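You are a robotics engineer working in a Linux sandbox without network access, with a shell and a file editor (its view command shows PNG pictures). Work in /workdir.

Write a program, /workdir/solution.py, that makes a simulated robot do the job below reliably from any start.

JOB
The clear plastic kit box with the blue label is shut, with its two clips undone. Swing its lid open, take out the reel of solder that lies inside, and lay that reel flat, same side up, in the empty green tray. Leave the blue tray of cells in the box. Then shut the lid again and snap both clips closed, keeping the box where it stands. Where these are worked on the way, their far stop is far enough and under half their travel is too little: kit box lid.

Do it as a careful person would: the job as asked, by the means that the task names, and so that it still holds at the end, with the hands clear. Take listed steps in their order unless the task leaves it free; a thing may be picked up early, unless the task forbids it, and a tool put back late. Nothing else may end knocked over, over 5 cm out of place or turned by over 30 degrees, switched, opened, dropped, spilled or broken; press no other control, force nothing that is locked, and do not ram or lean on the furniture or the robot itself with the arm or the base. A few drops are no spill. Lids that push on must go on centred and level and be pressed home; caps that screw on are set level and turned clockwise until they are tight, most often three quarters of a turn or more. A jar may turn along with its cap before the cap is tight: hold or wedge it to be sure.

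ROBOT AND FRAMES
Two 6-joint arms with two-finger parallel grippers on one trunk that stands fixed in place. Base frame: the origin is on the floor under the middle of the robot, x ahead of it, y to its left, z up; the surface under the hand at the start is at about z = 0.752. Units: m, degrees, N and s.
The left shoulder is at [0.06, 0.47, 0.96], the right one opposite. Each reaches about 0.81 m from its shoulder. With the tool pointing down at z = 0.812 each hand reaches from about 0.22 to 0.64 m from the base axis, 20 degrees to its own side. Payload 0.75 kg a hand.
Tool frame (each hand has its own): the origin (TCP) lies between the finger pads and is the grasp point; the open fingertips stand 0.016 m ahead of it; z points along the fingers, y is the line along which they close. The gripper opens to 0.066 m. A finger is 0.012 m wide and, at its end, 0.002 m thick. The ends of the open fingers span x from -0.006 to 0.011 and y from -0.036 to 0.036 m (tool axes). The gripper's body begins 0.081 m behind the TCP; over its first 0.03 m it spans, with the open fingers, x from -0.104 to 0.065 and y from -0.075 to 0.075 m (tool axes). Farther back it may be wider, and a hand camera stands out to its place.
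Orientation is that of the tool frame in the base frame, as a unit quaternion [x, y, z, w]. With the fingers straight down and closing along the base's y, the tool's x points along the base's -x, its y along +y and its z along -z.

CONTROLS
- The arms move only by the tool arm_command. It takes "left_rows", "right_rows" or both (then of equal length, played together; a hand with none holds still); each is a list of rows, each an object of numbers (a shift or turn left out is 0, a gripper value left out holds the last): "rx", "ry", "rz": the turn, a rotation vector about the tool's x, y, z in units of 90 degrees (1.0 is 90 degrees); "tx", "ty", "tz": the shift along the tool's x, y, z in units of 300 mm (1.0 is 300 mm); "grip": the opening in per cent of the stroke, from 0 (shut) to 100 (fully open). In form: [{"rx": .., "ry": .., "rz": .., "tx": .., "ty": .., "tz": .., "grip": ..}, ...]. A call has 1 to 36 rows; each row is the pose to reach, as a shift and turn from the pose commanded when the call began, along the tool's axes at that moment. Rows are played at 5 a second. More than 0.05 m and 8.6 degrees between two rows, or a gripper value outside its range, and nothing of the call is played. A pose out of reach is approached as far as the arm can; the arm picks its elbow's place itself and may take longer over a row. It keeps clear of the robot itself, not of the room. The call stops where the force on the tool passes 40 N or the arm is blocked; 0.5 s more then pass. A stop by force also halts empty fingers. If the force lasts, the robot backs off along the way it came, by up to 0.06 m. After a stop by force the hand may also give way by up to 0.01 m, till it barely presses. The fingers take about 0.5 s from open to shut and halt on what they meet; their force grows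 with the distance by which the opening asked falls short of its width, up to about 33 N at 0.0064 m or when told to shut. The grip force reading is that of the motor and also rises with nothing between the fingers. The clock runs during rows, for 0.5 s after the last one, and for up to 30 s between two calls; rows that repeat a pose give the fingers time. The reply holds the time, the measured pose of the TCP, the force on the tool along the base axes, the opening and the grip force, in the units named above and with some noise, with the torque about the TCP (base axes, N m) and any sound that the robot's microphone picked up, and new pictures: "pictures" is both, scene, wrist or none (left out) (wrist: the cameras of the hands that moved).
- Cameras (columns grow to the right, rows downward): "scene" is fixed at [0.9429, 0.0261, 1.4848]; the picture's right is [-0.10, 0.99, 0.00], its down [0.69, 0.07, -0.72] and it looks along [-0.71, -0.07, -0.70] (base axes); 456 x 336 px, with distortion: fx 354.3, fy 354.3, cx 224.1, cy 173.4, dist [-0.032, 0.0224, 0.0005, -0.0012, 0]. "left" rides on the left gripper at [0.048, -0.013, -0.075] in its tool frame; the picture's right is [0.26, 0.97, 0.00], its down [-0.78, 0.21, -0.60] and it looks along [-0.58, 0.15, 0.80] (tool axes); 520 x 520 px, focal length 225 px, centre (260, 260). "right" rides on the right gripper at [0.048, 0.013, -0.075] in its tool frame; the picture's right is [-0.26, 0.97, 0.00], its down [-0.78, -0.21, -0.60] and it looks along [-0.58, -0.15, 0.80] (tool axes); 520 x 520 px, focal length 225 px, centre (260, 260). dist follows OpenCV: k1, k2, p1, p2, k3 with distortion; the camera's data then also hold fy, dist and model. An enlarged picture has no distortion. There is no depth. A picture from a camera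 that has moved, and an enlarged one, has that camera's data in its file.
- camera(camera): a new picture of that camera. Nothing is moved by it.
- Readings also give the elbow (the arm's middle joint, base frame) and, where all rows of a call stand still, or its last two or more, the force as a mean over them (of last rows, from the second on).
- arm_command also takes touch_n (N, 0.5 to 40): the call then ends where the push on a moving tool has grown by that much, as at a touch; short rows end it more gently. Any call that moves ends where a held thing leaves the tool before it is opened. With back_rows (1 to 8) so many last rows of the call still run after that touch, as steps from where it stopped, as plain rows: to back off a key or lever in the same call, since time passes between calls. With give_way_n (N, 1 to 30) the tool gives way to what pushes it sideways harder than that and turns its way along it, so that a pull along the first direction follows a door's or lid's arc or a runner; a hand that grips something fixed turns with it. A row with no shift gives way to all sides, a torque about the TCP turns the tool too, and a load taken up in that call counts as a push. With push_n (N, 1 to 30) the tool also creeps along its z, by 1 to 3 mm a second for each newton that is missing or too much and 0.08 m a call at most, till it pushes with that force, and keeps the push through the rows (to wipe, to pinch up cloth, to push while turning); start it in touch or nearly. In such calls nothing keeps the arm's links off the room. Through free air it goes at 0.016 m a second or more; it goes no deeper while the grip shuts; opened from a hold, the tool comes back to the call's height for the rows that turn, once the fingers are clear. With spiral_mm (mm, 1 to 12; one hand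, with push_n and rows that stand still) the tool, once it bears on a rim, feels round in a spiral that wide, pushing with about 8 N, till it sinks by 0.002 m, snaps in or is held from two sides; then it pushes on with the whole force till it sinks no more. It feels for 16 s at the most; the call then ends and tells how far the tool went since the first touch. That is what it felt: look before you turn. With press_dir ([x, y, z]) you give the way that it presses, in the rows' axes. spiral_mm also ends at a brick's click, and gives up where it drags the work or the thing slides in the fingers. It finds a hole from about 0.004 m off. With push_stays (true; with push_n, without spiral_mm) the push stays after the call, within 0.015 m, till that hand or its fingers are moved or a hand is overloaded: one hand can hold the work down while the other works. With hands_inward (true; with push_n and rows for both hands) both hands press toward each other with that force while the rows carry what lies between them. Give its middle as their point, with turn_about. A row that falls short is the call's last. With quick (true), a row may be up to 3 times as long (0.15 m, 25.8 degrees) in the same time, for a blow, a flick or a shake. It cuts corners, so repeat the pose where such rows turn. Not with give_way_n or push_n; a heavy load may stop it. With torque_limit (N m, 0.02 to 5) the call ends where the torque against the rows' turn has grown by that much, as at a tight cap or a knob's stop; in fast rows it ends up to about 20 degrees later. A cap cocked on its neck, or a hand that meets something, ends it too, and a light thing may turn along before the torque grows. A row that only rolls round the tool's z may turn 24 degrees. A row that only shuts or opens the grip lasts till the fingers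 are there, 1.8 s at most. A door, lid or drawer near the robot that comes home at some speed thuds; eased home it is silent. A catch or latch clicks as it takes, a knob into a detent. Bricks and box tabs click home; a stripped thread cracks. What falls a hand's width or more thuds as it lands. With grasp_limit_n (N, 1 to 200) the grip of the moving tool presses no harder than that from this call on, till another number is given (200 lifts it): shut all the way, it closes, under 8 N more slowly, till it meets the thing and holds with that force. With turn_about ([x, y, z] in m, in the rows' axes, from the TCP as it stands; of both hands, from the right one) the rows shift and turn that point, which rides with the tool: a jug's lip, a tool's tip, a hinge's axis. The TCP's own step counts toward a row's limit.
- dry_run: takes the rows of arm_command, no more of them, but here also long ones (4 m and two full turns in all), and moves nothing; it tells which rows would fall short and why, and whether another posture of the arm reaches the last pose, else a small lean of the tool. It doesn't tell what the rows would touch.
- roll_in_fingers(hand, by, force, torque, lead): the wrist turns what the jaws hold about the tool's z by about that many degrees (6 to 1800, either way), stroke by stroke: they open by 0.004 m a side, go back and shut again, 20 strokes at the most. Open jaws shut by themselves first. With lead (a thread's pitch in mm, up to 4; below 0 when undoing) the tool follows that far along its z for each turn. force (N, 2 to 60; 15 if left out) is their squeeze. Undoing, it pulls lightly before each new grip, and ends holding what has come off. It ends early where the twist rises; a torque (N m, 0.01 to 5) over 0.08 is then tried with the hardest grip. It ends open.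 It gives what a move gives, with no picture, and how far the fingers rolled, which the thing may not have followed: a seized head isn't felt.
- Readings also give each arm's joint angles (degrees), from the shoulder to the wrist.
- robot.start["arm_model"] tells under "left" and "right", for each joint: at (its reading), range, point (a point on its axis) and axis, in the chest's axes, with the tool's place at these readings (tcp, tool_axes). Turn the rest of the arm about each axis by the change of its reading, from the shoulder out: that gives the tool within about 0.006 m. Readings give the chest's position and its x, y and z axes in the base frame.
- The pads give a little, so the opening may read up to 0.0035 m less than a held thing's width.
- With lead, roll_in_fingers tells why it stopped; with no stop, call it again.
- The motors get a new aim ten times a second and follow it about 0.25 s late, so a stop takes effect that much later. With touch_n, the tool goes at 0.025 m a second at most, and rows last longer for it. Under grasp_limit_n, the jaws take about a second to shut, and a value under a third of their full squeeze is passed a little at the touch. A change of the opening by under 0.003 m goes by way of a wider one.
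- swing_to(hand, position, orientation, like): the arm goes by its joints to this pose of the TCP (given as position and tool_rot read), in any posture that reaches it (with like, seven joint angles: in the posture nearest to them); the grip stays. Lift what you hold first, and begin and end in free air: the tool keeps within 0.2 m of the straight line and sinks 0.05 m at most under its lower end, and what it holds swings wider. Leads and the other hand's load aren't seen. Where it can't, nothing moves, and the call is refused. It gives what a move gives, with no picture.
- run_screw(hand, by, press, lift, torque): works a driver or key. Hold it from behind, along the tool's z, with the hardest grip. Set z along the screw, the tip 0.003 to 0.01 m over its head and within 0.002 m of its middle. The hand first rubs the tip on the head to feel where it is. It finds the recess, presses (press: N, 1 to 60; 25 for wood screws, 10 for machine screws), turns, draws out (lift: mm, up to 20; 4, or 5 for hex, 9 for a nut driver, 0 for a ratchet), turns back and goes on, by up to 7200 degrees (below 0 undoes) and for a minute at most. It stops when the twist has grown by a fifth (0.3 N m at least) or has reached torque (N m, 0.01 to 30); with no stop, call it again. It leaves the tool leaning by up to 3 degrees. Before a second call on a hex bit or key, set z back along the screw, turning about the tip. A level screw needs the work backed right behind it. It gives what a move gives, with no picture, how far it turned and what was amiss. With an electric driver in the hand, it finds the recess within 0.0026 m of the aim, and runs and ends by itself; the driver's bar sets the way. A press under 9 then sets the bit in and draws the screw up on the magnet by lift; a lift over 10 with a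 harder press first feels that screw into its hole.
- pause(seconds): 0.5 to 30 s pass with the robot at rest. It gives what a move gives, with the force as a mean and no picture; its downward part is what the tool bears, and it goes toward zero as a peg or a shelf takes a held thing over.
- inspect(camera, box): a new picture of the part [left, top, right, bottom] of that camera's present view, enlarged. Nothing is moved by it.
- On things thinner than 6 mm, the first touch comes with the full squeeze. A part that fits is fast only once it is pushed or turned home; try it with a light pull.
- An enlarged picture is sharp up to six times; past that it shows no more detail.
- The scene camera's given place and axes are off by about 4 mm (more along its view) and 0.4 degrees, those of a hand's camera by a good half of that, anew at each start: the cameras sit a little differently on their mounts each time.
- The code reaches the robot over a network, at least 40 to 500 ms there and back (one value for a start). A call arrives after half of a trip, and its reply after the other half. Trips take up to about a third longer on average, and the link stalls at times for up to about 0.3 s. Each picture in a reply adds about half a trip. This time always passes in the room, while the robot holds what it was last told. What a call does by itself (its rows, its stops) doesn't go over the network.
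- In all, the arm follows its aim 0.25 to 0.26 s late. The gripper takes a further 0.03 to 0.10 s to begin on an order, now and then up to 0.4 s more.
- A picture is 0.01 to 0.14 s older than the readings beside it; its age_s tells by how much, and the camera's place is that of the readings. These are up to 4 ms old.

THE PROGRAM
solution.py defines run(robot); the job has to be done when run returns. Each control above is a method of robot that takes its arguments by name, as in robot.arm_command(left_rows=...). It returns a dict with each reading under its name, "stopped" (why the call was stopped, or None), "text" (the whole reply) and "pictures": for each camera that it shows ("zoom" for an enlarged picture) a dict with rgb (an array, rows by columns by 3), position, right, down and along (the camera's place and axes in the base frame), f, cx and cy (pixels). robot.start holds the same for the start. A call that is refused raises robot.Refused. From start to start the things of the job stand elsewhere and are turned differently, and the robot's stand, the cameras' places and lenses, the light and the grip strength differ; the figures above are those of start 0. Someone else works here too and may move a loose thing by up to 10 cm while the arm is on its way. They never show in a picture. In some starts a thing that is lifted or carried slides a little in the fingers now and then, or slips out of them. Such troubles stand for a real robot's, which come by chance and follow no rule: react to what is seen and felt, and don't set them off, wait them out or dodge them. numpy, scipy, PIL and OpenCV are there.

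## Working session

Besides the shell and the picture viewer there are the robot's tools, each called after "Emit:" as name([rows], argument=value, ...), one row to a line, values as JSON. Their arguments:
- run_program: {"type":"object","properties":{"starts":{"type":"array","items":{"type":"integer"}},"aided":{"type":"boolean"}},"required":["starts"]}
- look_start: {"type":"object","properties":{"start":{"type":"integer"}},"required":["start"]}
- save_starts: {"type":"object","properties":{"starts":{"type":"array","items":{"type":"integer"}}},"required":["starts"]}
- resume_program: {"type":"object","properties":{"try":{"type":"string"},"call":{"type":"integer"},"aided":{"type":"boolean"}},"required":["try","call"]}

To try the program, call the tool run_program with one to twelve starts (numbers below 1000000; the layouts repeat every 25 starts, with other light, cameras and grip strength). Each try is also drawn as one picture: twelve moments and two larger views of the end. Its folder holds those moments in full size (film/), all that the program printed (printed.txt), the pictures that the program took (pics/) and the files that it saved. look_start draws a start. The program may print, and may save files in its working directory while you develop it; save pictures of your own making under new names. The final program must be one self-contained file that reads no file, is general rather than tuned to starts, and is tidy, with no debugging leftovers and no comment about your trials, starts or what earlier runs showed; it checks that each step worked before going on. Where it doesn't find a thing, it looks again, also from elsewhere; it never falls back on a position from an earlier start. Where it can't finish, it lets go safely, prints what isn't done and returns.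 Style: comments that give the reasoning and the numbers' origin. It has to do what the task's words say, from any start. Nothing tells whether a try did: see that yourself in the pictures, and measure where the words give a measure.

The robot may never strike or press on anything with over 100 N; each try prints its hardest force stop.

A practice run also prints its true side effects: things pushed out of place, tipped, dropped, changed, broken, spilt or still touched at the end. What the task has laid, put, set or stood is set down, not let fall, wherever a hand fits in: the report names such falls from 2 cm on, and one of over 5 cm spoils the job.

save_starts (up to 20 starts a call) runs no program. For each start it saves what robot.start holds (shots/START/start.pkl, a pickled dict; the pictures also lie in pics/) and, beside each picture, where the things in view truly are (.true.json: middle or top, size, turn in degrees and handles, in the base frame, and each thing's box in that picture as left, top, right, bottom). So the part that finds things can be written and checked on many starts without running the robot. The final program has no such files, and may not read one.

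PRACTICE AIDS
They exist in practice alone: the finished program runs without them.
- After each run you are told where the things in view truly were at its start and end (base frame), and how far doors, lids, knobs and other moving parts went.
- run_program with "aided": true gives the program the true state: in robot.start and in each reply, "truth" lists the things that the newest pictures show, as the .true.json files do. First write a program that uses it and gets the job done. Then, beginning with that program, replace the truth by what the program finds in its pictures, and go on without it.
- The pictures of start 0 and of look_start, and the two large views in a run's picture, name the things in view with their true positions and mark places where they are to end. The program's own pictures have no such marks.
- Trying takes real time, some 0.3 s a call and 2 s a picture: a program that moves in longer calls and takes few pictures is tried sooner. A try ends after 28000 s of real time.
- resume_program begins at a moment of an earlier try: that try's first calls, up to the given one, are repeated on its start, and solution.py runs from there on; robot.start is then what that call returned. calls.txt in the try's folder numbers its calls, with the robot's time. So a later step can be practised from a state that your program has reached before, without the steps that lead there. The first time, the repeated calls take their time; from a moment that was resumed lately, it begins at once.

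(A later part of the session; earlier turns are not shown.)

```bash
cd /workdir; sed -n 420,800p solution.py
```

```text
# ---------------------------------------------------------------- the box and the tray

def rectangle(length, width):
    return np.array([[-1, -1, 0], [1, -1, 0], [1, 1, 0], [-1, 1, 0]]) * [length / 2, width / 2, 0]


def patches(mask):
    """The convex outlines of a mask's largest patches."""
    found, _ = cv2.findContours(mask.astype(np.uint8), cv2.RETR_EXTERNAL, cv2.CHAIN_APPROX_NONE)
    return [cv2.convexHull(p)[:, 0] for p in sorted(found, key=cv2.contourArea, reverse=True)[:8]
            if cv2.contourArea(p) > 40]


def whiteness(view):
    return gaussian_filter(np.log(view.rgb.min(2) + 12), 1.0)


def colours(view):
    return np.moveaxis(cv2.GaussianBlur(view.rgb, (0, 0), 0.8), 2, 0)


class Thing:
    """Something level and rectangular that is known by its colour."""

    # How far, in shares of its size, the edges may lie from where its silhouette puts them.
    SLACK = ()

    def __init__(self, place, yaw):
        self.place, self.yaw = np.array([place[0], place[1], self.HEIGHT]), yaw

    def at(self, points):
        return self.place + np.asarray(points, float) @ turn("z", self.yaw).T

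    def local(self, points):
        return (points - self.place) @ turn("z", self.yaw)

    def edges(self):
        return self.at(outline(rectangle(*self.SIDES), 24))

    def silhouette(self, camera):
        return self.edges()

    def moved(self, x):
        other = copy.copy(self)
        other.place, other.yaw = self.place + [x[0], x[1], 0], self.yaw + np.degrees(x[2])
        return other


# The box's own frame: the origin is the middle of the label on the shut lid, x runs along the
# hinge and y from the clips to the hinge. Sizes are measured in enlarged pictures.
HINGE = np.array([0.0, 0.0825, -0.0075])
BOX_SIDES = (0.188, 0.166)
CLIP_X = 0.047


class Box(Thing):
    """The lid is clear, so its blue label is what the cameras go by."""

    HEIGHT, SIDES = DESK + 0.0405, (0.094, 0.0508)

    def tint(self, view):
        """The pixels of the thing's colour, a channel that rises out of it, and where its rim may lie."""
        red, green, blue = colours(view)
        # The label's blueness is 0.4 from above and half that at a glance; the lid's stays under 0.05.
        blueness = (blue - red) / (blue + red + 40)
        mask = (blueness > np.clip(0.45 * np.percentile(blueness, 99), 0.1, 0.2)) & (blue > green)
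        # Beside a true edge of the label lies the whitish lid, not a dark finger.
        ink = np.percentile(red[mask], 30) if mask.any() else 0
        return mask, red - blue, red > 1.5 * ink + 10

    def undone_clips(self, eye):
        """The x of each clip that stands out from the box's front; None if they aren't both seen."""
        # Rays across the front: through each clip, which is 17 mm wide, at the height of its lip when
        # shut, and to either side of it at the height of the lid's rim.
        clips = np.array([-CLIP_X, CLIP_X])
        xs = clips[:, None] + [[[-0.004, -0.002, 0.002, 0.004]], [[-0.016, -0.013, 0.013, 0.016]]]
        ys = np.arange(-0.102, -0.074, 0.00025)
        zs = np.reshape([-0.014, -0.006], (2, 1, 1, 1))
        points = self.at(np.stack(np.broadcast_arrays(xs[..., None], ys, zs), -1))
        view = eye.look(at=points.reshape(-1, 3))
        pixels = view.pixels(points)
        white = sample(whiteness(view), pixels).mean(2)
        # The plastic is over twice as white as the desk or its mat; its edge is where half of the rise is made.
        ground, lid = np.median(white[..., :16], -1), np.median(white[..., -12:], -1)
        if not view.holds(pixels).all() or (lid - ground).min() < 0.3:
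            return None
        on, beside = ys[(white > (ground + lid)[..., None] / 2).argmax(-1)]
        # A shut clip stands out by 6.7 mm, and by 0.2 mm more for each degree that it is open.
        return clips[beside - on > 0.0083]


class OpenBox(Box):
    """With the lid laid back, to its stop at some 182 degrees, the label shows its pale back."""

    SIDES = (0.096, 0.0525)

    def edges(self):
        points = outline(rectangle(*self.SIDES)[::-1], 24)
        return self.at((points - HINGE) @ turn("x", -182).T + HINGE)

    def tint(self, view):
        red, _, blue = colours(view)
        blueness = (blue - red) / (blue + red + 40)
        milky = np.minimum(red, blue) > 0.6 * np.percentile(np.minimum(red, blue), 90)
        # The back is bluer than the lid round it by 0.06. The lid's thin rim may be as blue, and is wiped out.
        mask = milky & (blueness > np.median(blueness[milky]) + 0.03)
        return cv2.morphologyEx(mask.astype(np.uint8), cv2.MORPH_OPEN, np.ones((5, 5))), -300 * blueness, milky


class Tray(Thing):
    """The green tray; its own frame begins in the middle of its rim."""

    HEIGHT, SIDES = DESK + 0.0225, (0.1305, 0.0905)
    # The label on one wall can hide its green, which then ends at the rim after all.
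    SLACK = (0.08, 0.04)

    def silhouette(self, camera):
        # Where a wall's outside faces the camera, the green ends at its foot, else at its rim.
        rim = self.edges()
        facing = ((camera - rim[0]) * np.cross(rim[1] - rim[0], UP)).sum(1) > 0
        return rim - facing[:, None] * (self.HEIGHT - DESK) * UP

    def tint(self, view):
        red, green, blue = colours(view)
        excess = green - np.maximum(red, blue)
        mask = excess > 0.1 * (green + 20)
        # The rim is a light green line, some 5 pixels wide when enlarged. A wall's foot is a mere step, and drops out.
        lines = cv2.morphologyEx(np.log(green + 3 * np.maximum(excess, 0) + 12), cv2.MORPH_TOPHAT, np.ones((7, 7)))
        return mask, -70 * lines * cv2.dilate(mask.astype(np.uint8), np.ones((7, 7))), np.ones_like(mask)


def centre_of(patch):
    moments = cv2.moments(patch)
    return np.array([moments["m10"], moments["m01"]]) / moments["m00"]


def edge_stages(view, patch, channel, beside, slack):
    """Edge finders for a coloured patch: coarse ones on its filled outline, which hides any print, and fine ones."""
    filled = np.ones(channel.shape, np.float32)
    cv2.fillConvexPoly(filled, patch, 0.0)

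    def finder(image, least):
        def find(pixels, normals, reach):
            edges, rise = find_edges(image, pixels, normals, reach)
            outside = sample(beside.astype(np.float32), edges + 3 * normals) > 0.5
            return edges, 1.0 * ((rise > least) & outside & view.holds(edges, 3))
        return find

    coarse, fine = finder(gaussian_filter(filled, 1.0), 0.1), finder(channel, 1.5)
    size = np.sqrt(cv2.contourArea(patch))
    return ([(max(3, size * share), coarse) for share in (0.4, 0.25, 0.12, 0.05)],
            [(max(3, size * share), fine) for share in slack] + [(3, fine), (2.5, fine)])


def register(eye, thing, loose, again=False, sides=3):
    """Lay a thing's outline on an enlarged picture of it, and correct a hand's pose by it.

    A loose thing is itself shifted and turned to fit; else all of the difference is the eye's.
    again says that the hand was already corrected near this place, which leaves a quarter of its doubt.
    So many sides of the thing must show. Returns the thing where it was seen, or None.
    """
    unsure = isinstance(eye, Hand) and not again
    # Twice a hand's doubt, seen from 15 cm, is a sixth of its picture to either side.
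    view = eye.look(at=thing.silhouette(eye.place)[0], room=0.33 if unsure else 0.12)
    camera = view.place

    def project(x, finely=False):
        axes = eye.read_axes @ spin(x[6:])
        view.place, view.axes = eye.read_place + x[3:6] + axes @ eye.mount[0], axes @ eye.mount[1]
        return view.pixels(thing.moved(x).edges() if finely else thing.moved(x).silhouette(camera))

    known = np.r_[0, 0, 0, eye.shift, spin_between(np.eye(3), eye.twist)]
    spread = np.r_[[0.05, 0.05, 0.3] if loose else [1e-5] * 3, eye.doubt / (4 if again else 1)]
    # Three sides place a thing of known size, but it takes all four to tell a camera's slant as well.
    sides = 4 if unsure else sides
    pixels = project(known)[0]
    expected = cv2.convexHull(np.clip(pixels, 0, view.size - 1).astype(np.float32))
    mask, channel, beside = thing.tint(view)
    for patch in patches(mask)[:2]:
        if not 0.3 < cv2.contourArea(patch) / (cv2.contourArea(expected) + 1) < 3:
            continue
        # Begin with the likeliest change that lays the outline's middle on the patch's.
        middle = pixels.mean(0) + centre_of(patch) - centre_of(expected)
        start = least_squares(lambda x: np.r_[project(x)[0].mean(0) - middle, (x - known) / spread],
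                              known, x_scale=spread).x
        coarse, fine = edge_stages(view, patch, channel, beside, thing.SLACK)
        x, _ = fit_edges(project, start, spread, coarse, known)
        x, hits = fit_edges(lambda x: project(x, finely=True), x, spread, fine, known)
        shares = np.sort(hits.reshape(4, -1).mean(1))[-sides:]
        # A fit that needs over 3.5 times the eye's doubt belongs to something else, or the thing has moved.
        if shares[0] >= 0.25 and shares.mean() >= 0.5 and np.all(np.abs(x - known)[3:] < 3.5 * spread[3:]):
            if isinstance(eye, Hand):
                eye.shift, eye.twist = x[3:6], spin(x[6:])
                if not loose:
                    eye.learn(eye.sightings + [(eye.joints, eye.place, eye.axes)])
            else:
                # So small a thing tells little of a far camera's pose: keep only its place in the picture.
                project(x)
                seen = thing.moved(x).edges()[0].mean(0)
                pixel = view.pixels(seen)
                project(known)
                x[:2] += (view.on_level(pixel, seen[2]) - seen)[:2]
            return thing.moved(x)
    return None


def find(kind, eye):
    """Look all over an eye's picture for a patch of the right colour and size, then look closely."""
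    view = eye.look()
    for patch in patches(kind((0, 0), 0).tint(view)[0]):
        middle, sides, yaw = cv2.minAreaRect(view.on_level(patch, kind.HEIGHT)[:, :2].astype(np.float32))
        sizes = np.sort(sides)[::-1] / kind.SIDES
        # Up to a third may be hidden, and the tray's walls add to its outline.
        if np.all((sizes > 0.65) & (sizes < 1.7)) and np.hypot(*middle) < 1.0:
            yaw = (yaw + (0 if sides[0] > sides[1] else 90) + 90) % 180 - 90
            thing = register(eye, kind(middle, yaw), loose=True)
            if thing:
                return thing
    return None


# ---------------------------------------------------------------- the reel

REEL_RADIUS = 0.026
# The reel is 26 mm high, and both the box and the tray have floors of 1 to 2 mm.
REEL_TOP = DESK + 0.0275


def reel_level(place):
    """The top of a reel that lies at this place."""
    return np.r_[place[:2], REEL_TOP]


class Reel:
    """The middle of the reel's upper flange, a white disc, and the way it faces."""

    def __init__(self, top, normal=UP):
        self.top, self.normal = top, normal

    @property
    def tilt(self):
        return np.degrees(np.arccos(min(1.0, self.normal[2])))

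    def rim(self):
        angles = -np.linspace(0, 2 * np.pi, 72, endpoint=False) - np.array([[0.0], [0.02]])
        circle = REEL_RADIUS * np.stack([np.cos(angles), np.sin(angles), 0 * angles], -1)
        return self.top + circle @ tipped(self.normal).T


def white_discs(view, near, reach):
    """Middles of bright level discs of the reel's size round a place, the clearest first."""
    steps = np.arange(-reach - 0.03, reach + 0.03, 0.001)
    grid = near + np.stack(np.meshgrid(steps, steps, [0.0]), -1)[:, :, 0]
    pixels = view.pixels(grid)
    slopes = np.array(np.gradient(gaussian_filter(sample(whiteness(view), pixels), 1.3)))
    # Only the direction of a slope counts, once it stands out of the grain (2 % a millimetre).
    slopes *= view.holds(pixels) / np.maximum(np.hypot(*slopes), 0.02)
    offsets = np.mgrid[-30:31, -30:31]
    distance = np.hypot(*offsets) + 1e-9
    ring = np.abs(distance - 1000 * REEL_RADIUS) < 2
    score = sum(cv2.filter2D(slope, -1, -offset / distance * ring / ring.sum(), borderType=cv2.BORDER_CONSTANT)
                for slope, offset in zip(slopes, offsets))
    peaks = (score == cv2.dilate(score, np.ones((21, 21)))) & (score > 0.35)
    return grid[peaks][np.argsort(-score[peaks])[:4]]


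def fit_reel(view, guess):
    """The reel near a guess, and the share of its rim that shows. The ellipse gives its distance and its slant."""
    channel = whiteness(view)

    def reel_for(x):
        return Reel(guess.top + x[:3], spin([x[3], x[4], 0]) @ guess.normal)

    def finder(pixels, normals, reach):
        edges, rise = find_edges(channel, pixels, normals, reach)
        return edges, 1.0 * ((rise > 0.015) & view.holds(edges, 3))

    size = np.ptp(view.pixels(guess.rim()[0]), axis=0).mean()
    x, hits = fit_edges(lambda x: view.pixels(reel_for(x).rim()), np.zeros(5), np.array([0.01] * 3 + [0.15] * 2),
                        [(max(3, size * share), finder) for share in (0.12, 0.08, 0.05, 0.03, 0.02, 0.015)])
    return reel_for(x), hits.mean()


def find_reel(eye, near, reach, box):
    """The reel, lying within reach of a place at the height of its top."""
    view = eye.look(at=near + rectangle(2 * reach + 0.06, 2 * reach + 0.06))
    for top in white_discs(view, near, reach):
        # What shows through the open lid lay there before.
        x, y, _ = box.local(top)
        if abs(x) < BOX_SIDES[0] / 2 and 0 < y - HINGE[1] < BOX_SIDES[1]:
            continue
        # A hand knows its height to some 7 mm; from close by, that changes the disc's size by an eighth.
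        guesses = [view.on_level(view.pixels(top), top[2] + rise) for rise in (0, -0.007, 0.007)]
        reel, share = max((fit_reel(view, Reel(guess)) for guess in guesses), key=lambda fit: fit[1])
        # Half of a rim is found in any speckled ground. A disc of another size seems to lie at another height.
        if share > 0.7 and abs(reel.top[2] - REEL_TOP) < 0.015:
            return reel
    return None


# ---------------------------------------------------------------- the job

# The point of the pads that holds the reel's upper flange; the tips then reach 14 mm below it.
PINCH = np.array([0.0045, 0.0, 0.0])
# The box's rim stands 35 mm over the reel's foot. Carrying just over it keeps any fall short.
CARRY = 0.046
# The fingers taper by 23 degrees. At this lean their back stands nearly upright: the tip folds a
# clip down on its way past, and the back then presses on its lip, however deep the tip has gone.
SNAP_LEAN = 30


class Job:
    def __init__(self, robot):
        self.scene = Scene(robot)
        self.left, self.right = Hand(robot, "left"), Hand(robot, "right")
        self.box = self.tray = self.at_lid = None
        self.source = self.goal = None      # the carrying hand's poses at the two ends of the reel's way

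    # -- poses at the box

    def finger_at(self, hand, point, lean, gap=FULL_GAP):
        """The pose that has the lower fingertip at a point of the box's frame.

        Each hand leans in from its own side, one finger over the other, so that the lower one
        lies flat like a spatula and the camera sees the label between the two.
        """
        axes = turn("xz", -hand.side * lean, self.box.yaw) @ FINGERS_DOWN
        return self.box.at(point) - axes @ (FINGERTIP + [0, hand.side * gap / 2, 0]), axes

    def on_arc(self, hand, angle, out=0.0):
        """The pose that bears the lid at this angle, or lies so far out from there."""
        # The right finger goes under a clip, which reaches from 163 to 177 mm from the hinge: deeper
        # in, it would catch on the lid's skirt. The left bears the lid's top between the clips, 2 cm
        # inside its edge, on which the tip could catch or off which it could slip.
        x, radius = (0.0, 0.140 + out) if hand is self.left else (-CLIP_X, 0.168 + out)
        y, z = radius * np.cos(np.radians(angle)), radius * np.sin(np.radians(angle))
        # Low down, a lean of over 65 degrees would bring the gripper's rail onto the desk.
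        return self.finger_at(hand, HINGE + [x, -y, z], np.interp(z, [-0.01, 0.01, 0.04, 0.07], [65, 69, 78, 85]))

    def sweep(self, hand, first, last, step=0.015, out=0.0):
        angles = np.linspace(first, last, 2 + int(abs(last - first) / 10))
        hand.move(*[self.on_arc(hand, angle, out) for angle in angles[1:]], step=step)

    def park(self, hand):
        hand.move(self.finger_at(hand, [0, hand.side * 0.23, 0.15], 45))

    # -- looking

    def search(self, finder, hands):
        """Look with the scene camera; failing that, with free hands from several places."""
        found = finder(self.scene)
        for x, heading in ((0.28, 25), (0.40, 25), (0.48, 0), (0.33, 60)):
            for hand in hands:
                if found:
                    return found
                hand.move((np.array([x, hand.side * 0.2, 1.02]), aim(-hand.side * heading, 10)), grip=FULL_GAP)
                # The move may also have cleared the scene camera's view.
                found = finder(self.scene) or finder(hand)
        return found

    def locate(self, kind, hands):
        thing = self.search(lambda eye: find(kind, eye), hands)
        if not thing:
            raise Trouble(f"no camera finds the {kind.__name__.lower()}")
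        return thing

    def has_moved(self, thing):
        """A hand can't tell a shift of a thing from its own error, but the fixed camera can, to 2 mm."""
        now = register(self.scene, thing, loose=True)
        return now is not None and np.linalg.norm(now.place - thing.place) > 0.008

    def sight(self, hand, point, lean, gap=FULL_GAP, loose=False, again=False):
        """Go to a pose near the work and lay the label on its picture there, as register does."""
        # Should the label not show from the first place, it may from 2 cm higher and farther back.
        for offset in ([0, 0, 0], [-0.01, hand.side * 0.01, 0.02]):
            hand.move(self.finger_at(hand, np.add(point, offset), lean, gap), grip=gap)
            box = register(hand, self.box, loose, again)
            if box:
                self.box = box
                return True
```

```bash
cd /workdir; sed -n 800,1167p solution.py
```

```text
                return True
        return False

    # -- the lid

    def reach_clip(self):
        """Bring the right finger before a clip and the left behind the lid. False if the box isn't as found."""
        left, right = self.left, self.right
        views = {left: [0, 0.15, 0.08], right: [-CLIP_X, -0.125, 0.05]}
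        for hand, point in views.items():
            hand.move(self.finger_at(hand, np.add(point, [0, hand.side * 0.04, 0.1]), 45),
                      self.finger_at(hand, point, 65), grip=FULL_GAP)
            hand.calibrate()
        if not all(self.sight(hand, point, 65) for hand, point in views.items()) or self.has_moved(self.box):
            return False
        # The hinge's friction holds the lid between about 77 and 96 degrees; past that it falls open.
        left.move(self.on_arc(left, 135), self.on_arc(left, 116))
        # The clip's end is at y = -95 mm and its hook at z = -10 mm.
        before = [-CLIP_X, -0.110, -0.019]
        if not self.sight(right, before, 65, again=True):
            return False
        right.settle(*self.finger_at(right, before, 65), step=0.01)
        self.at_lid = [(hand, hand.sightings[-1]) for hand in (left, right)]
        return True

    def lift_lid(self):
        """Lift the lid past its balance with the right finger, so that it comes to lie on the left one."""
        right = self.right
        right.move(self.on_arc(right, -4), self.on_arc(right, 4), step=0.006)
        self.sweep(right, 4, 102)
        # The finger leaves outward: drawn straight back, it would wedge on the skirt and take the lid along.
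        right.move(self.on_arc(right, 106, out=0.004), self.on_arc(right, 108, out=0.014), step=0.003)
        right.move(self.on_arc(right, 100, out=0.03), self.on_arc(right, 70, out=0.04))

    def tip_lid(self):
        """Push a lid that was left standing over onto the left finger, by the edge of its skirt."""
        left, right = self.left, self.right
        self.recall_hands()
        left.move(self.on_arc(left, 135), self.on_arc(left, 116))
        right.move(self.on_arc(right, 55), self.on_arc(right, 62, out=-0.012))
        self.sweep(right, 62, 101, step=0.008, out=-0.012)
        self.sweep(right, 101, 62, out=-0.012)

    def lower_lid(self):
        """Let the lid down backward on the left finger, and see whether it lies open."""
        left = self.left
        self.park(self.right)
        self.sweep(left, 116, 178)
        self.sweep(left, 178, 190, step=0.005)
        left.move(self.on_arc(left, 187, out=0.052), step=0.008)
        left.move(self.finger_at(left, [0, 0.30, 0.07], 55))
        self.park(left)
        return self.lies_open()

    def open_lid(self):
        left, right = self.left, self.right
        for _ in range(4):
            self.box = self.locate(Box, (left, right))
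            if not self.reach_clip():
                for hand in (right, left):
                    hand.move((hand.place + [0, hand.side * 0.03, 0.06], hand.axes))
                    self.park(hand)
                    # What a hand has learnt from a box that was moved is wrong.
                    hand.learn([])
                continue
            self.lift_lid()
            if self.lower_lid():
                return
            # A lid that slipped off the finger has either fallen shut again or stands upright.
            if not find(Box, self.scene):
                self.tip_lid()
                if self.lower_lid():
                    return
        raise Trouble("the lid isn't seen to lie open")

    def recall_hands(self):
        for hand, sighting in self.at_lid:
            hand.go_by(sighting)

    def lies_open(self):
        """Look for the label's back. Only the fixed camera can tell a shift of the box from its own error."""
        opened = OpenBox(self.box.place, self.box.yaw)
        box = self.search(lambda eye: register(eye, opened, loose=eye is self.scene), [self.left])
        if box:
            self.box = Box(box.place, box.yaw)
        return box is not None

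    def shut_lid(self):
        left, right = self.left, self.right
        if not self.lies_open():
            raise Trouble("the open lid isn't seen")
        self.recall_hands()
        # At 190 degrees the finger is midway between the lid and the desk; should it miss, it goes lower.
        for low in (190, 193, 195):
            left.move(self.finger_at(left, [0, 0.30, 0.07], 55), self.on_arc(left, low - 3, out=0.052))
            left.move(self.on_arc(left, low), step=0.008)
            # The lid is 3 degrees thick and falls from 77; the rest is room, or the fingers would wrench the box.
            right.move(self.on_arc(right, 62))
            self.sweep(left, low, 73)
            left.move(self.on_arc(left, 110, out=0.02))
            # Without the lid on it, the right finger would come down inside the box.
            opened = register(self.scene, OpenBox(self.box.place, self.box.yaw), loose=True)
            if opened:
                self.box = Box(opened.place, opened.yaw)
                continue
            self.sweep(right, 62, 6)
            right.move(self.on_arc(right, -4), step=0.002)
            right.move(self.finger_at(right, [-CLIP_X, -0.11, -0.019], 65), step=0.01)
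            # The label fits only where the lid lies shut.
            if self.sight(right, [-CLIP_X, -0.125, 0.05], 65, loose=True, again=True):
                return
            self.park(right)
            self.park(left)
            shut = register(self.scene, self.box, loose=True)
            if shut:
                self.box = shut
                return
        raise Trouble("the lid isn't seen to lie shut")

    # -- the reel

    def carrier(self):
        """The hand nearest to the tray, and the lean that takes it there with the elbow still bent by 45 degrees."""
        distance, hand = min(((np.linalg.norm((self.tray.place - h.shoulder)[:2]), h)
                              for h in (self.left, self.right)), key=lambda pair: pair[0])
        spare = (distance - (UPPER_ARM + FOREARM) * np.cos(np.radians(45 / 2))) / WRIST
        # Past 40 degrees the hand's camera would come down on the box's rim.
        return hand, float(np.clip(np.degrees(np.arcsin(np.clip(spare, 0, 1))), 22, 40))

    def finger_room(self, top, axes):
        """How far the open fingers keep from the walls of the box and the tray; 1 cm is plenty."""
        fingers = top + 0.04 * np.outer([-1, 1], axes[:, 1])
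        room = 0.01
        for thing, sides in ((self.box, BOX_SIDES), (self.tray, Tray.SIDES)):
            past = (np.abs(thing.local(fingers)[:, :2]) - np.array(sides) / 2).max(1)
            inside = (np.abs(thing.local(top)[:2]) < np.array(sides) / 2).all()
            room = min(room, (-past if inside else past).min() - 0.003)
        return room

    def grip_pose(self, hand, top, lean, other_end=None):
        """The pose for a reel at this place; None if it is out of reach.

        The heading is chosen for the arm's ease, also on the way to the other end of the carry, and for
        the fingers' room. A degree of ease is worth a millimetre of room, and 30 degrees of turning.
        """
        def merit(heading):
            axes = aim(heading, lean)
            place = top - axes @ PINCH
            poses, turning = [(place, axes), (place - 0.11 * axes[:, 2], axes)], 0
            if other_end:
                swing = spin_between(axes, other_end[1])
                poses += [(place + (other_end[0] - place) * share + CARRY * UP, axes @ spin(swing * share))
                          for share in (0, 0.2, 0.4, 0.6, 0.8)]
                turning = np.degrees(np.linalg.norm(swing))
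            ease = min(hand.ease(*pose) for pose in poses)
            return (min(ease, 15) + 0.1 * min(ease, 30) + 1000 * self.finger_room(top, axes) - turning / 30
                    if ease > 0 else -np.inf)

        heading = max(-hand.side * np.arange(-60, 121, 5), key=merit)
        axes = aim(heading, lean)
        return (top - axes @ PINCH, axes) if np.isfinite(merit(heading)) else None

    def set_down_pose(self, hand, lean, other_end=None):
        # Should the reach need it, a reel let down on its edge from up to 12 degrees settles flat.
        for more in (0, 4, 8, 12):
            pose = self.grip_pose(hand, reel_level(self.tray.place), lean + more, other_end)
            if pose:
                return pose
        return None

    def survey(self, hand, lean, near):
        """Choose the pose that will set the reel down, and correct the empty hand by the tray in that posture."""
        self.goal = self.set_down_pose(hand, lean)
        if not self.goal:
            raise Trouble("the tray stands out of reach")
        source = self.grip_pose(hand, near, lean, self.goal)
        place, axes = self.goal = self.set_down_pose(hand, lean, source) or self.goal
        # The camera looks 36 degrees farther ahead than the fingers point: stand short, to see the near wall.
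        for back, short in ((0.09, 0.035), (0.13, 0.06)):
            hand.move((place - back * axes[:, 2] - short * ahead_of(axes), axes), grip=FULL_GAP)
            if register(hand, self.tray, loose=False):
                if not self.has_moved(self.tray):
                    return True
                hand.learn(hand.sightings[:-1])
                break
        return False

    def look_for_reel(self, hand, lean, near):
        pose = self.grip_pose(hand, near, lean, self.goal)
        if pose:
            hand.move((pose[0] - 0.13 * pose[1][:, 2], pose[1]), grip=FULL_GAP)
        reel = find_reel(hand, near, 0.07, self.box)
        if not reel:
            self.park(hand)
            reel = self.search(lambda eye: find_reel(eye, near, 0.2, self.box), (hand, self.other(hand)))
        if not reel:
            raise Trouble("no camera finds the reel lying flat")
        return reel

    def pick(self, hand, reel, lean):
        """Close in on the reel by looks from ever nearer, grip it and lift it. False if it isn't held."""
        for back in (0.10, 0.04, 0.04, 0.04):
            pose = self.grip_pose(hand, reel.top, lean, self.goal)
            if not pose:
                raise Trouble("the reel lies out of reach")
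            axes = pose[1]
            hand.move((pose[0] - back * axes[:, 2], axes), grip=FULL_GAP)
            was, reel = reel, find_reel(hand, reel.top, 0.04, self.box)
            if not reel:
                return False
            # Two looks must agree: the open fingers clear the reel by only 7 mm a side.
            if back < 0.1 and np.linalg.norm(reel.top - was.top) < 0.007:
                break
        else:
            return False
        place = reel.top - axes @ PINCH
        hand.settle(place, axes, step=0.008)
        hand.set_gap(0.0)
        self.source = (place, axes)
        if hand.holds_reel():
            hand.move((place + CARRY * UP, axes), step=0.01)
        return hand.holds_reel()

    def lay(self, hand, lean):
        """Carry the reel to the tray and set it down there. False if it was lost or had to be put back."""
        confirmed = False
        for _ in range(4):
            place, axes = self.goal
            # From 25 mm short of the tray's middle, two of its sides show past the reel to the hand as well.
            hand.move((place + CARRY * UP - 0.025 * ahead_of(axes), axes), step=0.02)
            tray = (register(self.scene, self.tray, loose=True)
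                    or register(hand, self.tray, loose=True, again=True, sides=2))
            if not hand.holds_reel():
                return False
            off = tray.place - self.tray.place if tray else np.zeros(3)
            if (tray or confirmed) and np.linalg.norm(off) < 0.012:
                self.tray = tray or self.tray
                # The tray's rim is 12 mm lower than the box's.
                hand.settle(place + off + (CARRY - 0.01) * UP, axes, step=0.01)
                return self.release(hand, place + off, axes)
            # Go back, out of the fixed camera's way, and see where the tray stands now.
            hand.move((self.source[0] + CARRY * UP, self.source[1]), step=0.02)
            was, self.tray = self.tray, self.locate(Tray, [self.other(hand)])
            confirmed = np.linalg.norm(self.tray.place - was.place) < 0.008
            self.goal = self.set_down_pose(hand, lean, self.source)
            if not (self.goal and hand.holds_reel()):
                break
        self.put_back(hand)
        return False

    def put_back(self, hand):
        place, axes = self.source
        hand.move((np.r_[hand.place[:2], place[2] + CARRY], hand.axes), (place + CARRY * UP, axes), step=0.02)
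        self.release(hand, place, axes)

    def release(self, hand, place, axes):
        # Aiming 3 mm too deep makes sure that the reel rests before the fingers open, by 5 mm a side.
        hand.move((place - 0.003 * UP, axes), step=0.005)
        held = hand.holds_reel()
        hand.set_gap(0.061)
        hand.move((place + 0.04 * UP, axes), step=0.01)
        return held

    def lies_in_tray(self, hand):
        hand.move((self.tray.place - 0.11 * hand.axes[:, 2], hand.axes), grip=FULL_GAP)
        reel = find_reel(hand, reel_level(self.tray.place), 0.05, self.box)
        self.tray = register(hand, self.tray, loose=True) or self.locate(Tray, [hand])
        # On the rim, the reel would lie 20 mm too high or some 20 degrees aslant.
        return (reel is not None and reel.tilt < 10 and abs(reel.top[2] - REEL_TOP) < 0.008
                and np.all(np.abs(self.tray.local(reel.top)[:2]) < np.array(Tray.SIDES) / 2 - REEL_RADIUS + 0.003))

    def other(self, hand):
        return self.right if hand is self.left else self.left

    def move_reel(self):
        near = reel_level(self.box.place)
        for _ in range(6):
            self.tray = self.locate(Tray, (self.left, self.right))
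            hand, lean = self.carrier()
            done = False
            if self.survey(hand, lean, near):
                reel = self.look_for_reel(hand, lean, near)
                done = self.pick(hand, reel, lean) and self.lay(hand, lean) and self.lies_in_tray(hand)
                near = reel_level(hand.place)
            hand.move((hand.place + 0.03 * UP, hand.axes), grip=FULL_GAP)
            self.park(hand)
            if done:
                return
        raise Trouble("the reel isn't seen to lie flat in the tray")

    # -- the clips

    def snap(self, x, hold):
        """Fold a clip down and press it home while the left hand holds the lid and the box. True at a click.

        hold is how far the left hand aims below the lid.
        """
        left, right = self.left, self.right
        # Beside the label, in line with the push. The arm gives about 1 mm a newton upward and half
        # of that forward; the aim allows for both, or the fingertip would drag the box along.
        spot = np.array([1.35 * x, 0, 0])
        left.settle(*self.finger_at(left, spot + 0.016 * UP, 45, 0))
        left.move(self.finger_at(left, spot + hold * np.array([-0.23, 0.46, -1]), 45, 0), step=0.006, pressing=True)
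        clicked = False
        if self.sight(right, [-0.012, -0.095, 0.045], SNAP_LEAN, 0, loose=True, again=True):
            # The tip lands midway between the clip's hinge, at y = -82 mm, and its end, at -95 mm.
            right.settle(*self.finger_at(right, [x, -0.089, 0.01], SNAP_LEAN, 0), step=0.015)
            # The shut clip's lip lies at y = -87 mm; the rest of the way is for the arm's give.
            for y in (-0.089, -0.086, -0.083, -0.080):
                reply = right.move(self.finger_at(right, [x, y, -0.021], SNAP_LEAN, 0), step=0.004, pressing=True)
                clicked = "click" in str(reply.get("heard"))
                # A clip takes at most 16 N, the joints' friction included. At half as much again it is home,
                # heard or not, and more would only shove the box.
                if clicked or np.dot(reply["right_force"], turn("z", self.box.yaw)[:, 1]) < -24:
                    break
            right.move(*[self.finger_at(right, [x, -0.107, z], SNAP_LEAN, 0) for z in (-0.02, 0.02)], step=0.012)
        left.move(self.finger_at(left, spot + 0.03 * UP, 45, 0), step=0.012)
        return clicked

    def undone_clips(self):
        """Look straight down along the box's front, between the open fingers."""
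        for x in (-0.01, -0.025):
            if self.sight(self.right, [x, -0.094, 0.07], 20, loose=True, again=True):
                undone = self.box.undone_clips(self.right)
                if undone is not None:
                    return undone
        raise Trouble("the clips can't be seen")

    def snap_clips(self):
        undone = [-CLIP_X, CLIP_X]
        for attempt, hold in enumerate((0.015, 0.02, 0.02, 0.02)):
            if not self.sight(self.left, [0, 0.08, 0.06], 45, 0, loose=True, again=True):
                raise Trouble("the left hand doesn't see the label")
            silent = [x for x in undone if not self.snap(x, hold)]
            self.park(self.left)
            # A clip that made no sound is pressed once more, even if it looks shut.
            undone = sorted({*self.undone_clips(), *(silent if attempt == 0 else [])})
            self.park(self.right)
            if not undone:
                return
        raise Trouble("a clip isn't seen to stay shut")

    # -- giving up

    def let_go(self, hand):
        """Put the reel back if it is held, draw the fingers out along their own line, and park."""
        if hand.holds_reel() and self.source:
            self.put_back(hand)
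        if self.box:
            hand.move((hand.place - 0.05 * hand.axes[:, 2], hand.axes), step=0.01)
            self.park(hand)


def run(robot):
    job = Job(robot)
    steps = [("open the lid", job.open_lid), ("lay the reel in the tray", job.move_reel),
             ("shut the lid", job.shut_lid), ("snap the clips", job.snap_clips)]
    try:
        while steps:
            steps[0][1]()
            steps.pop(0)
    except (Trouble, robot.Refused) as why:
        print(f"Stopped: {why}. Not done: {', '.join(name for name, _ in steps)}.")
        for hand in (job.right, job.left):
            try:
                job.let_go(hand)
            except (Trouble, robot.Refused) as why:
                print(f"The {hand.name} hand stays where it is: {why}.")
```

```bash
cd /workdir; ls runs/043_start81 runs/043_start81/film; grep -n -i -E "start [0-9]|trial|earlier run|TODO|debug|open\(|truth" solution.py
```

```text
runs/043_start81:
calls.txt
film
film.png
pics
printed.txt
solution.py

runs/043_start81/film:
00_0s.png
01_7s.png
02_26s.png
03_39s.png
04_45s.png
05_57s.png
06_77s.png
07_90s.png
08_104s.png
09_117s.png
10_140s.png
11_151s.png
852:        return self.lies_open()
879:    def lies_open(self):
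889:        if not self.lies_open():
```

View /workdir/runs/043_start81/film.png

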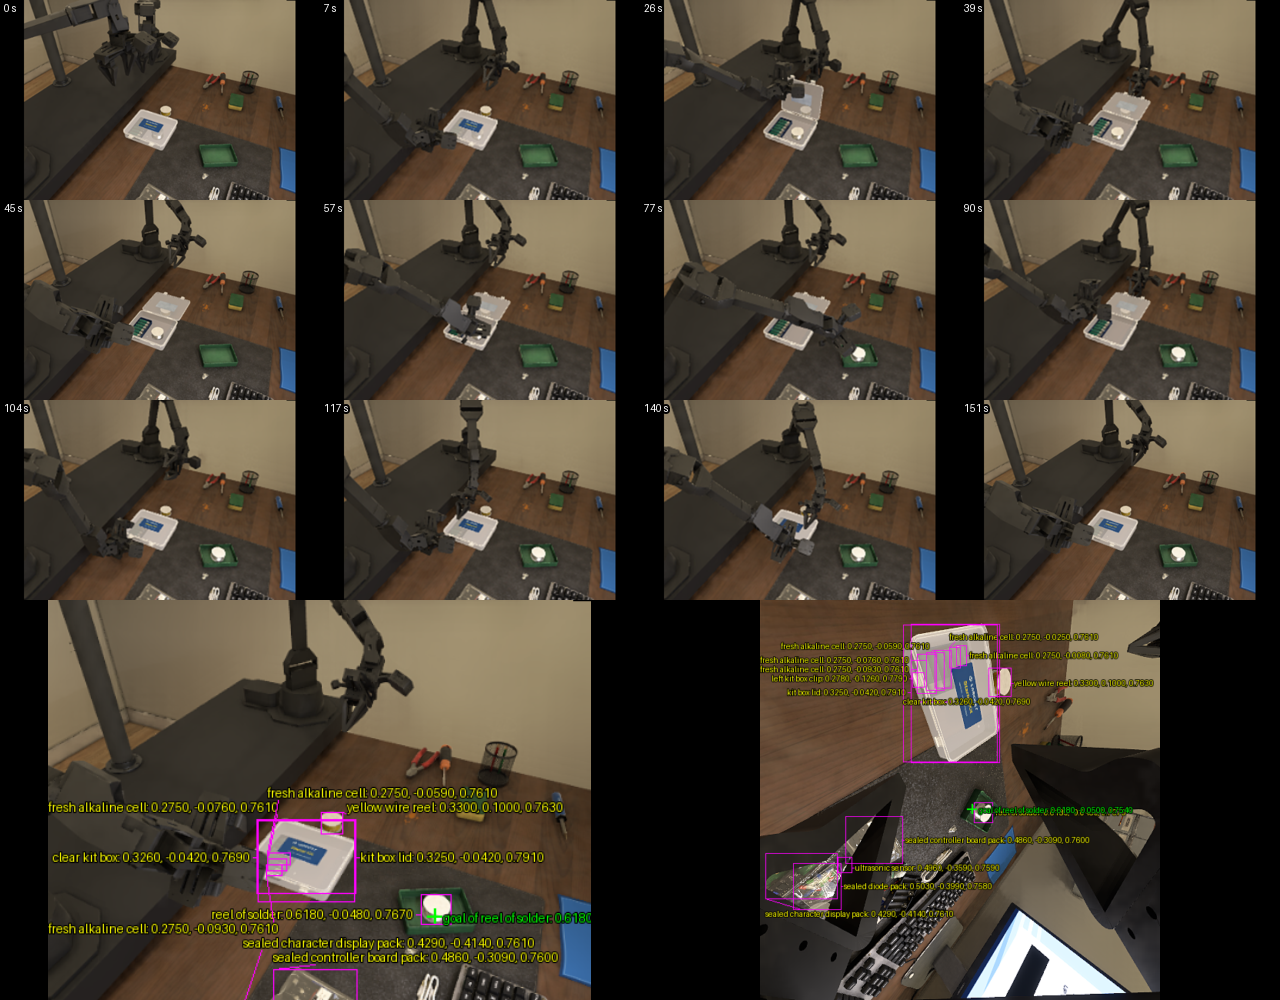

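```bash
cd /workdir; for d in runs/042_* runs/043_*; do cmp $d/solution.py solution.py && echo "$d same $(wc -l < $d/calls.txt) $(wc -c < $d/printed.txt)"; done
```

```text
runs/042_start70 same 105 0
runs/042_start71 same 104 0
runs/042_start72 same 103 0
runs/042_start73 same 105 0
runs/042_start74 same 103 0
runs/043_start75 same 106 0
runs/043_start76 same 106 0
runs/043_start77 same 104 0
runs/043_start78 same 101 0
runs/043_start79 same 107 0
runs/043_start80 same 101 0
runs/043_start81 same 107 0
```

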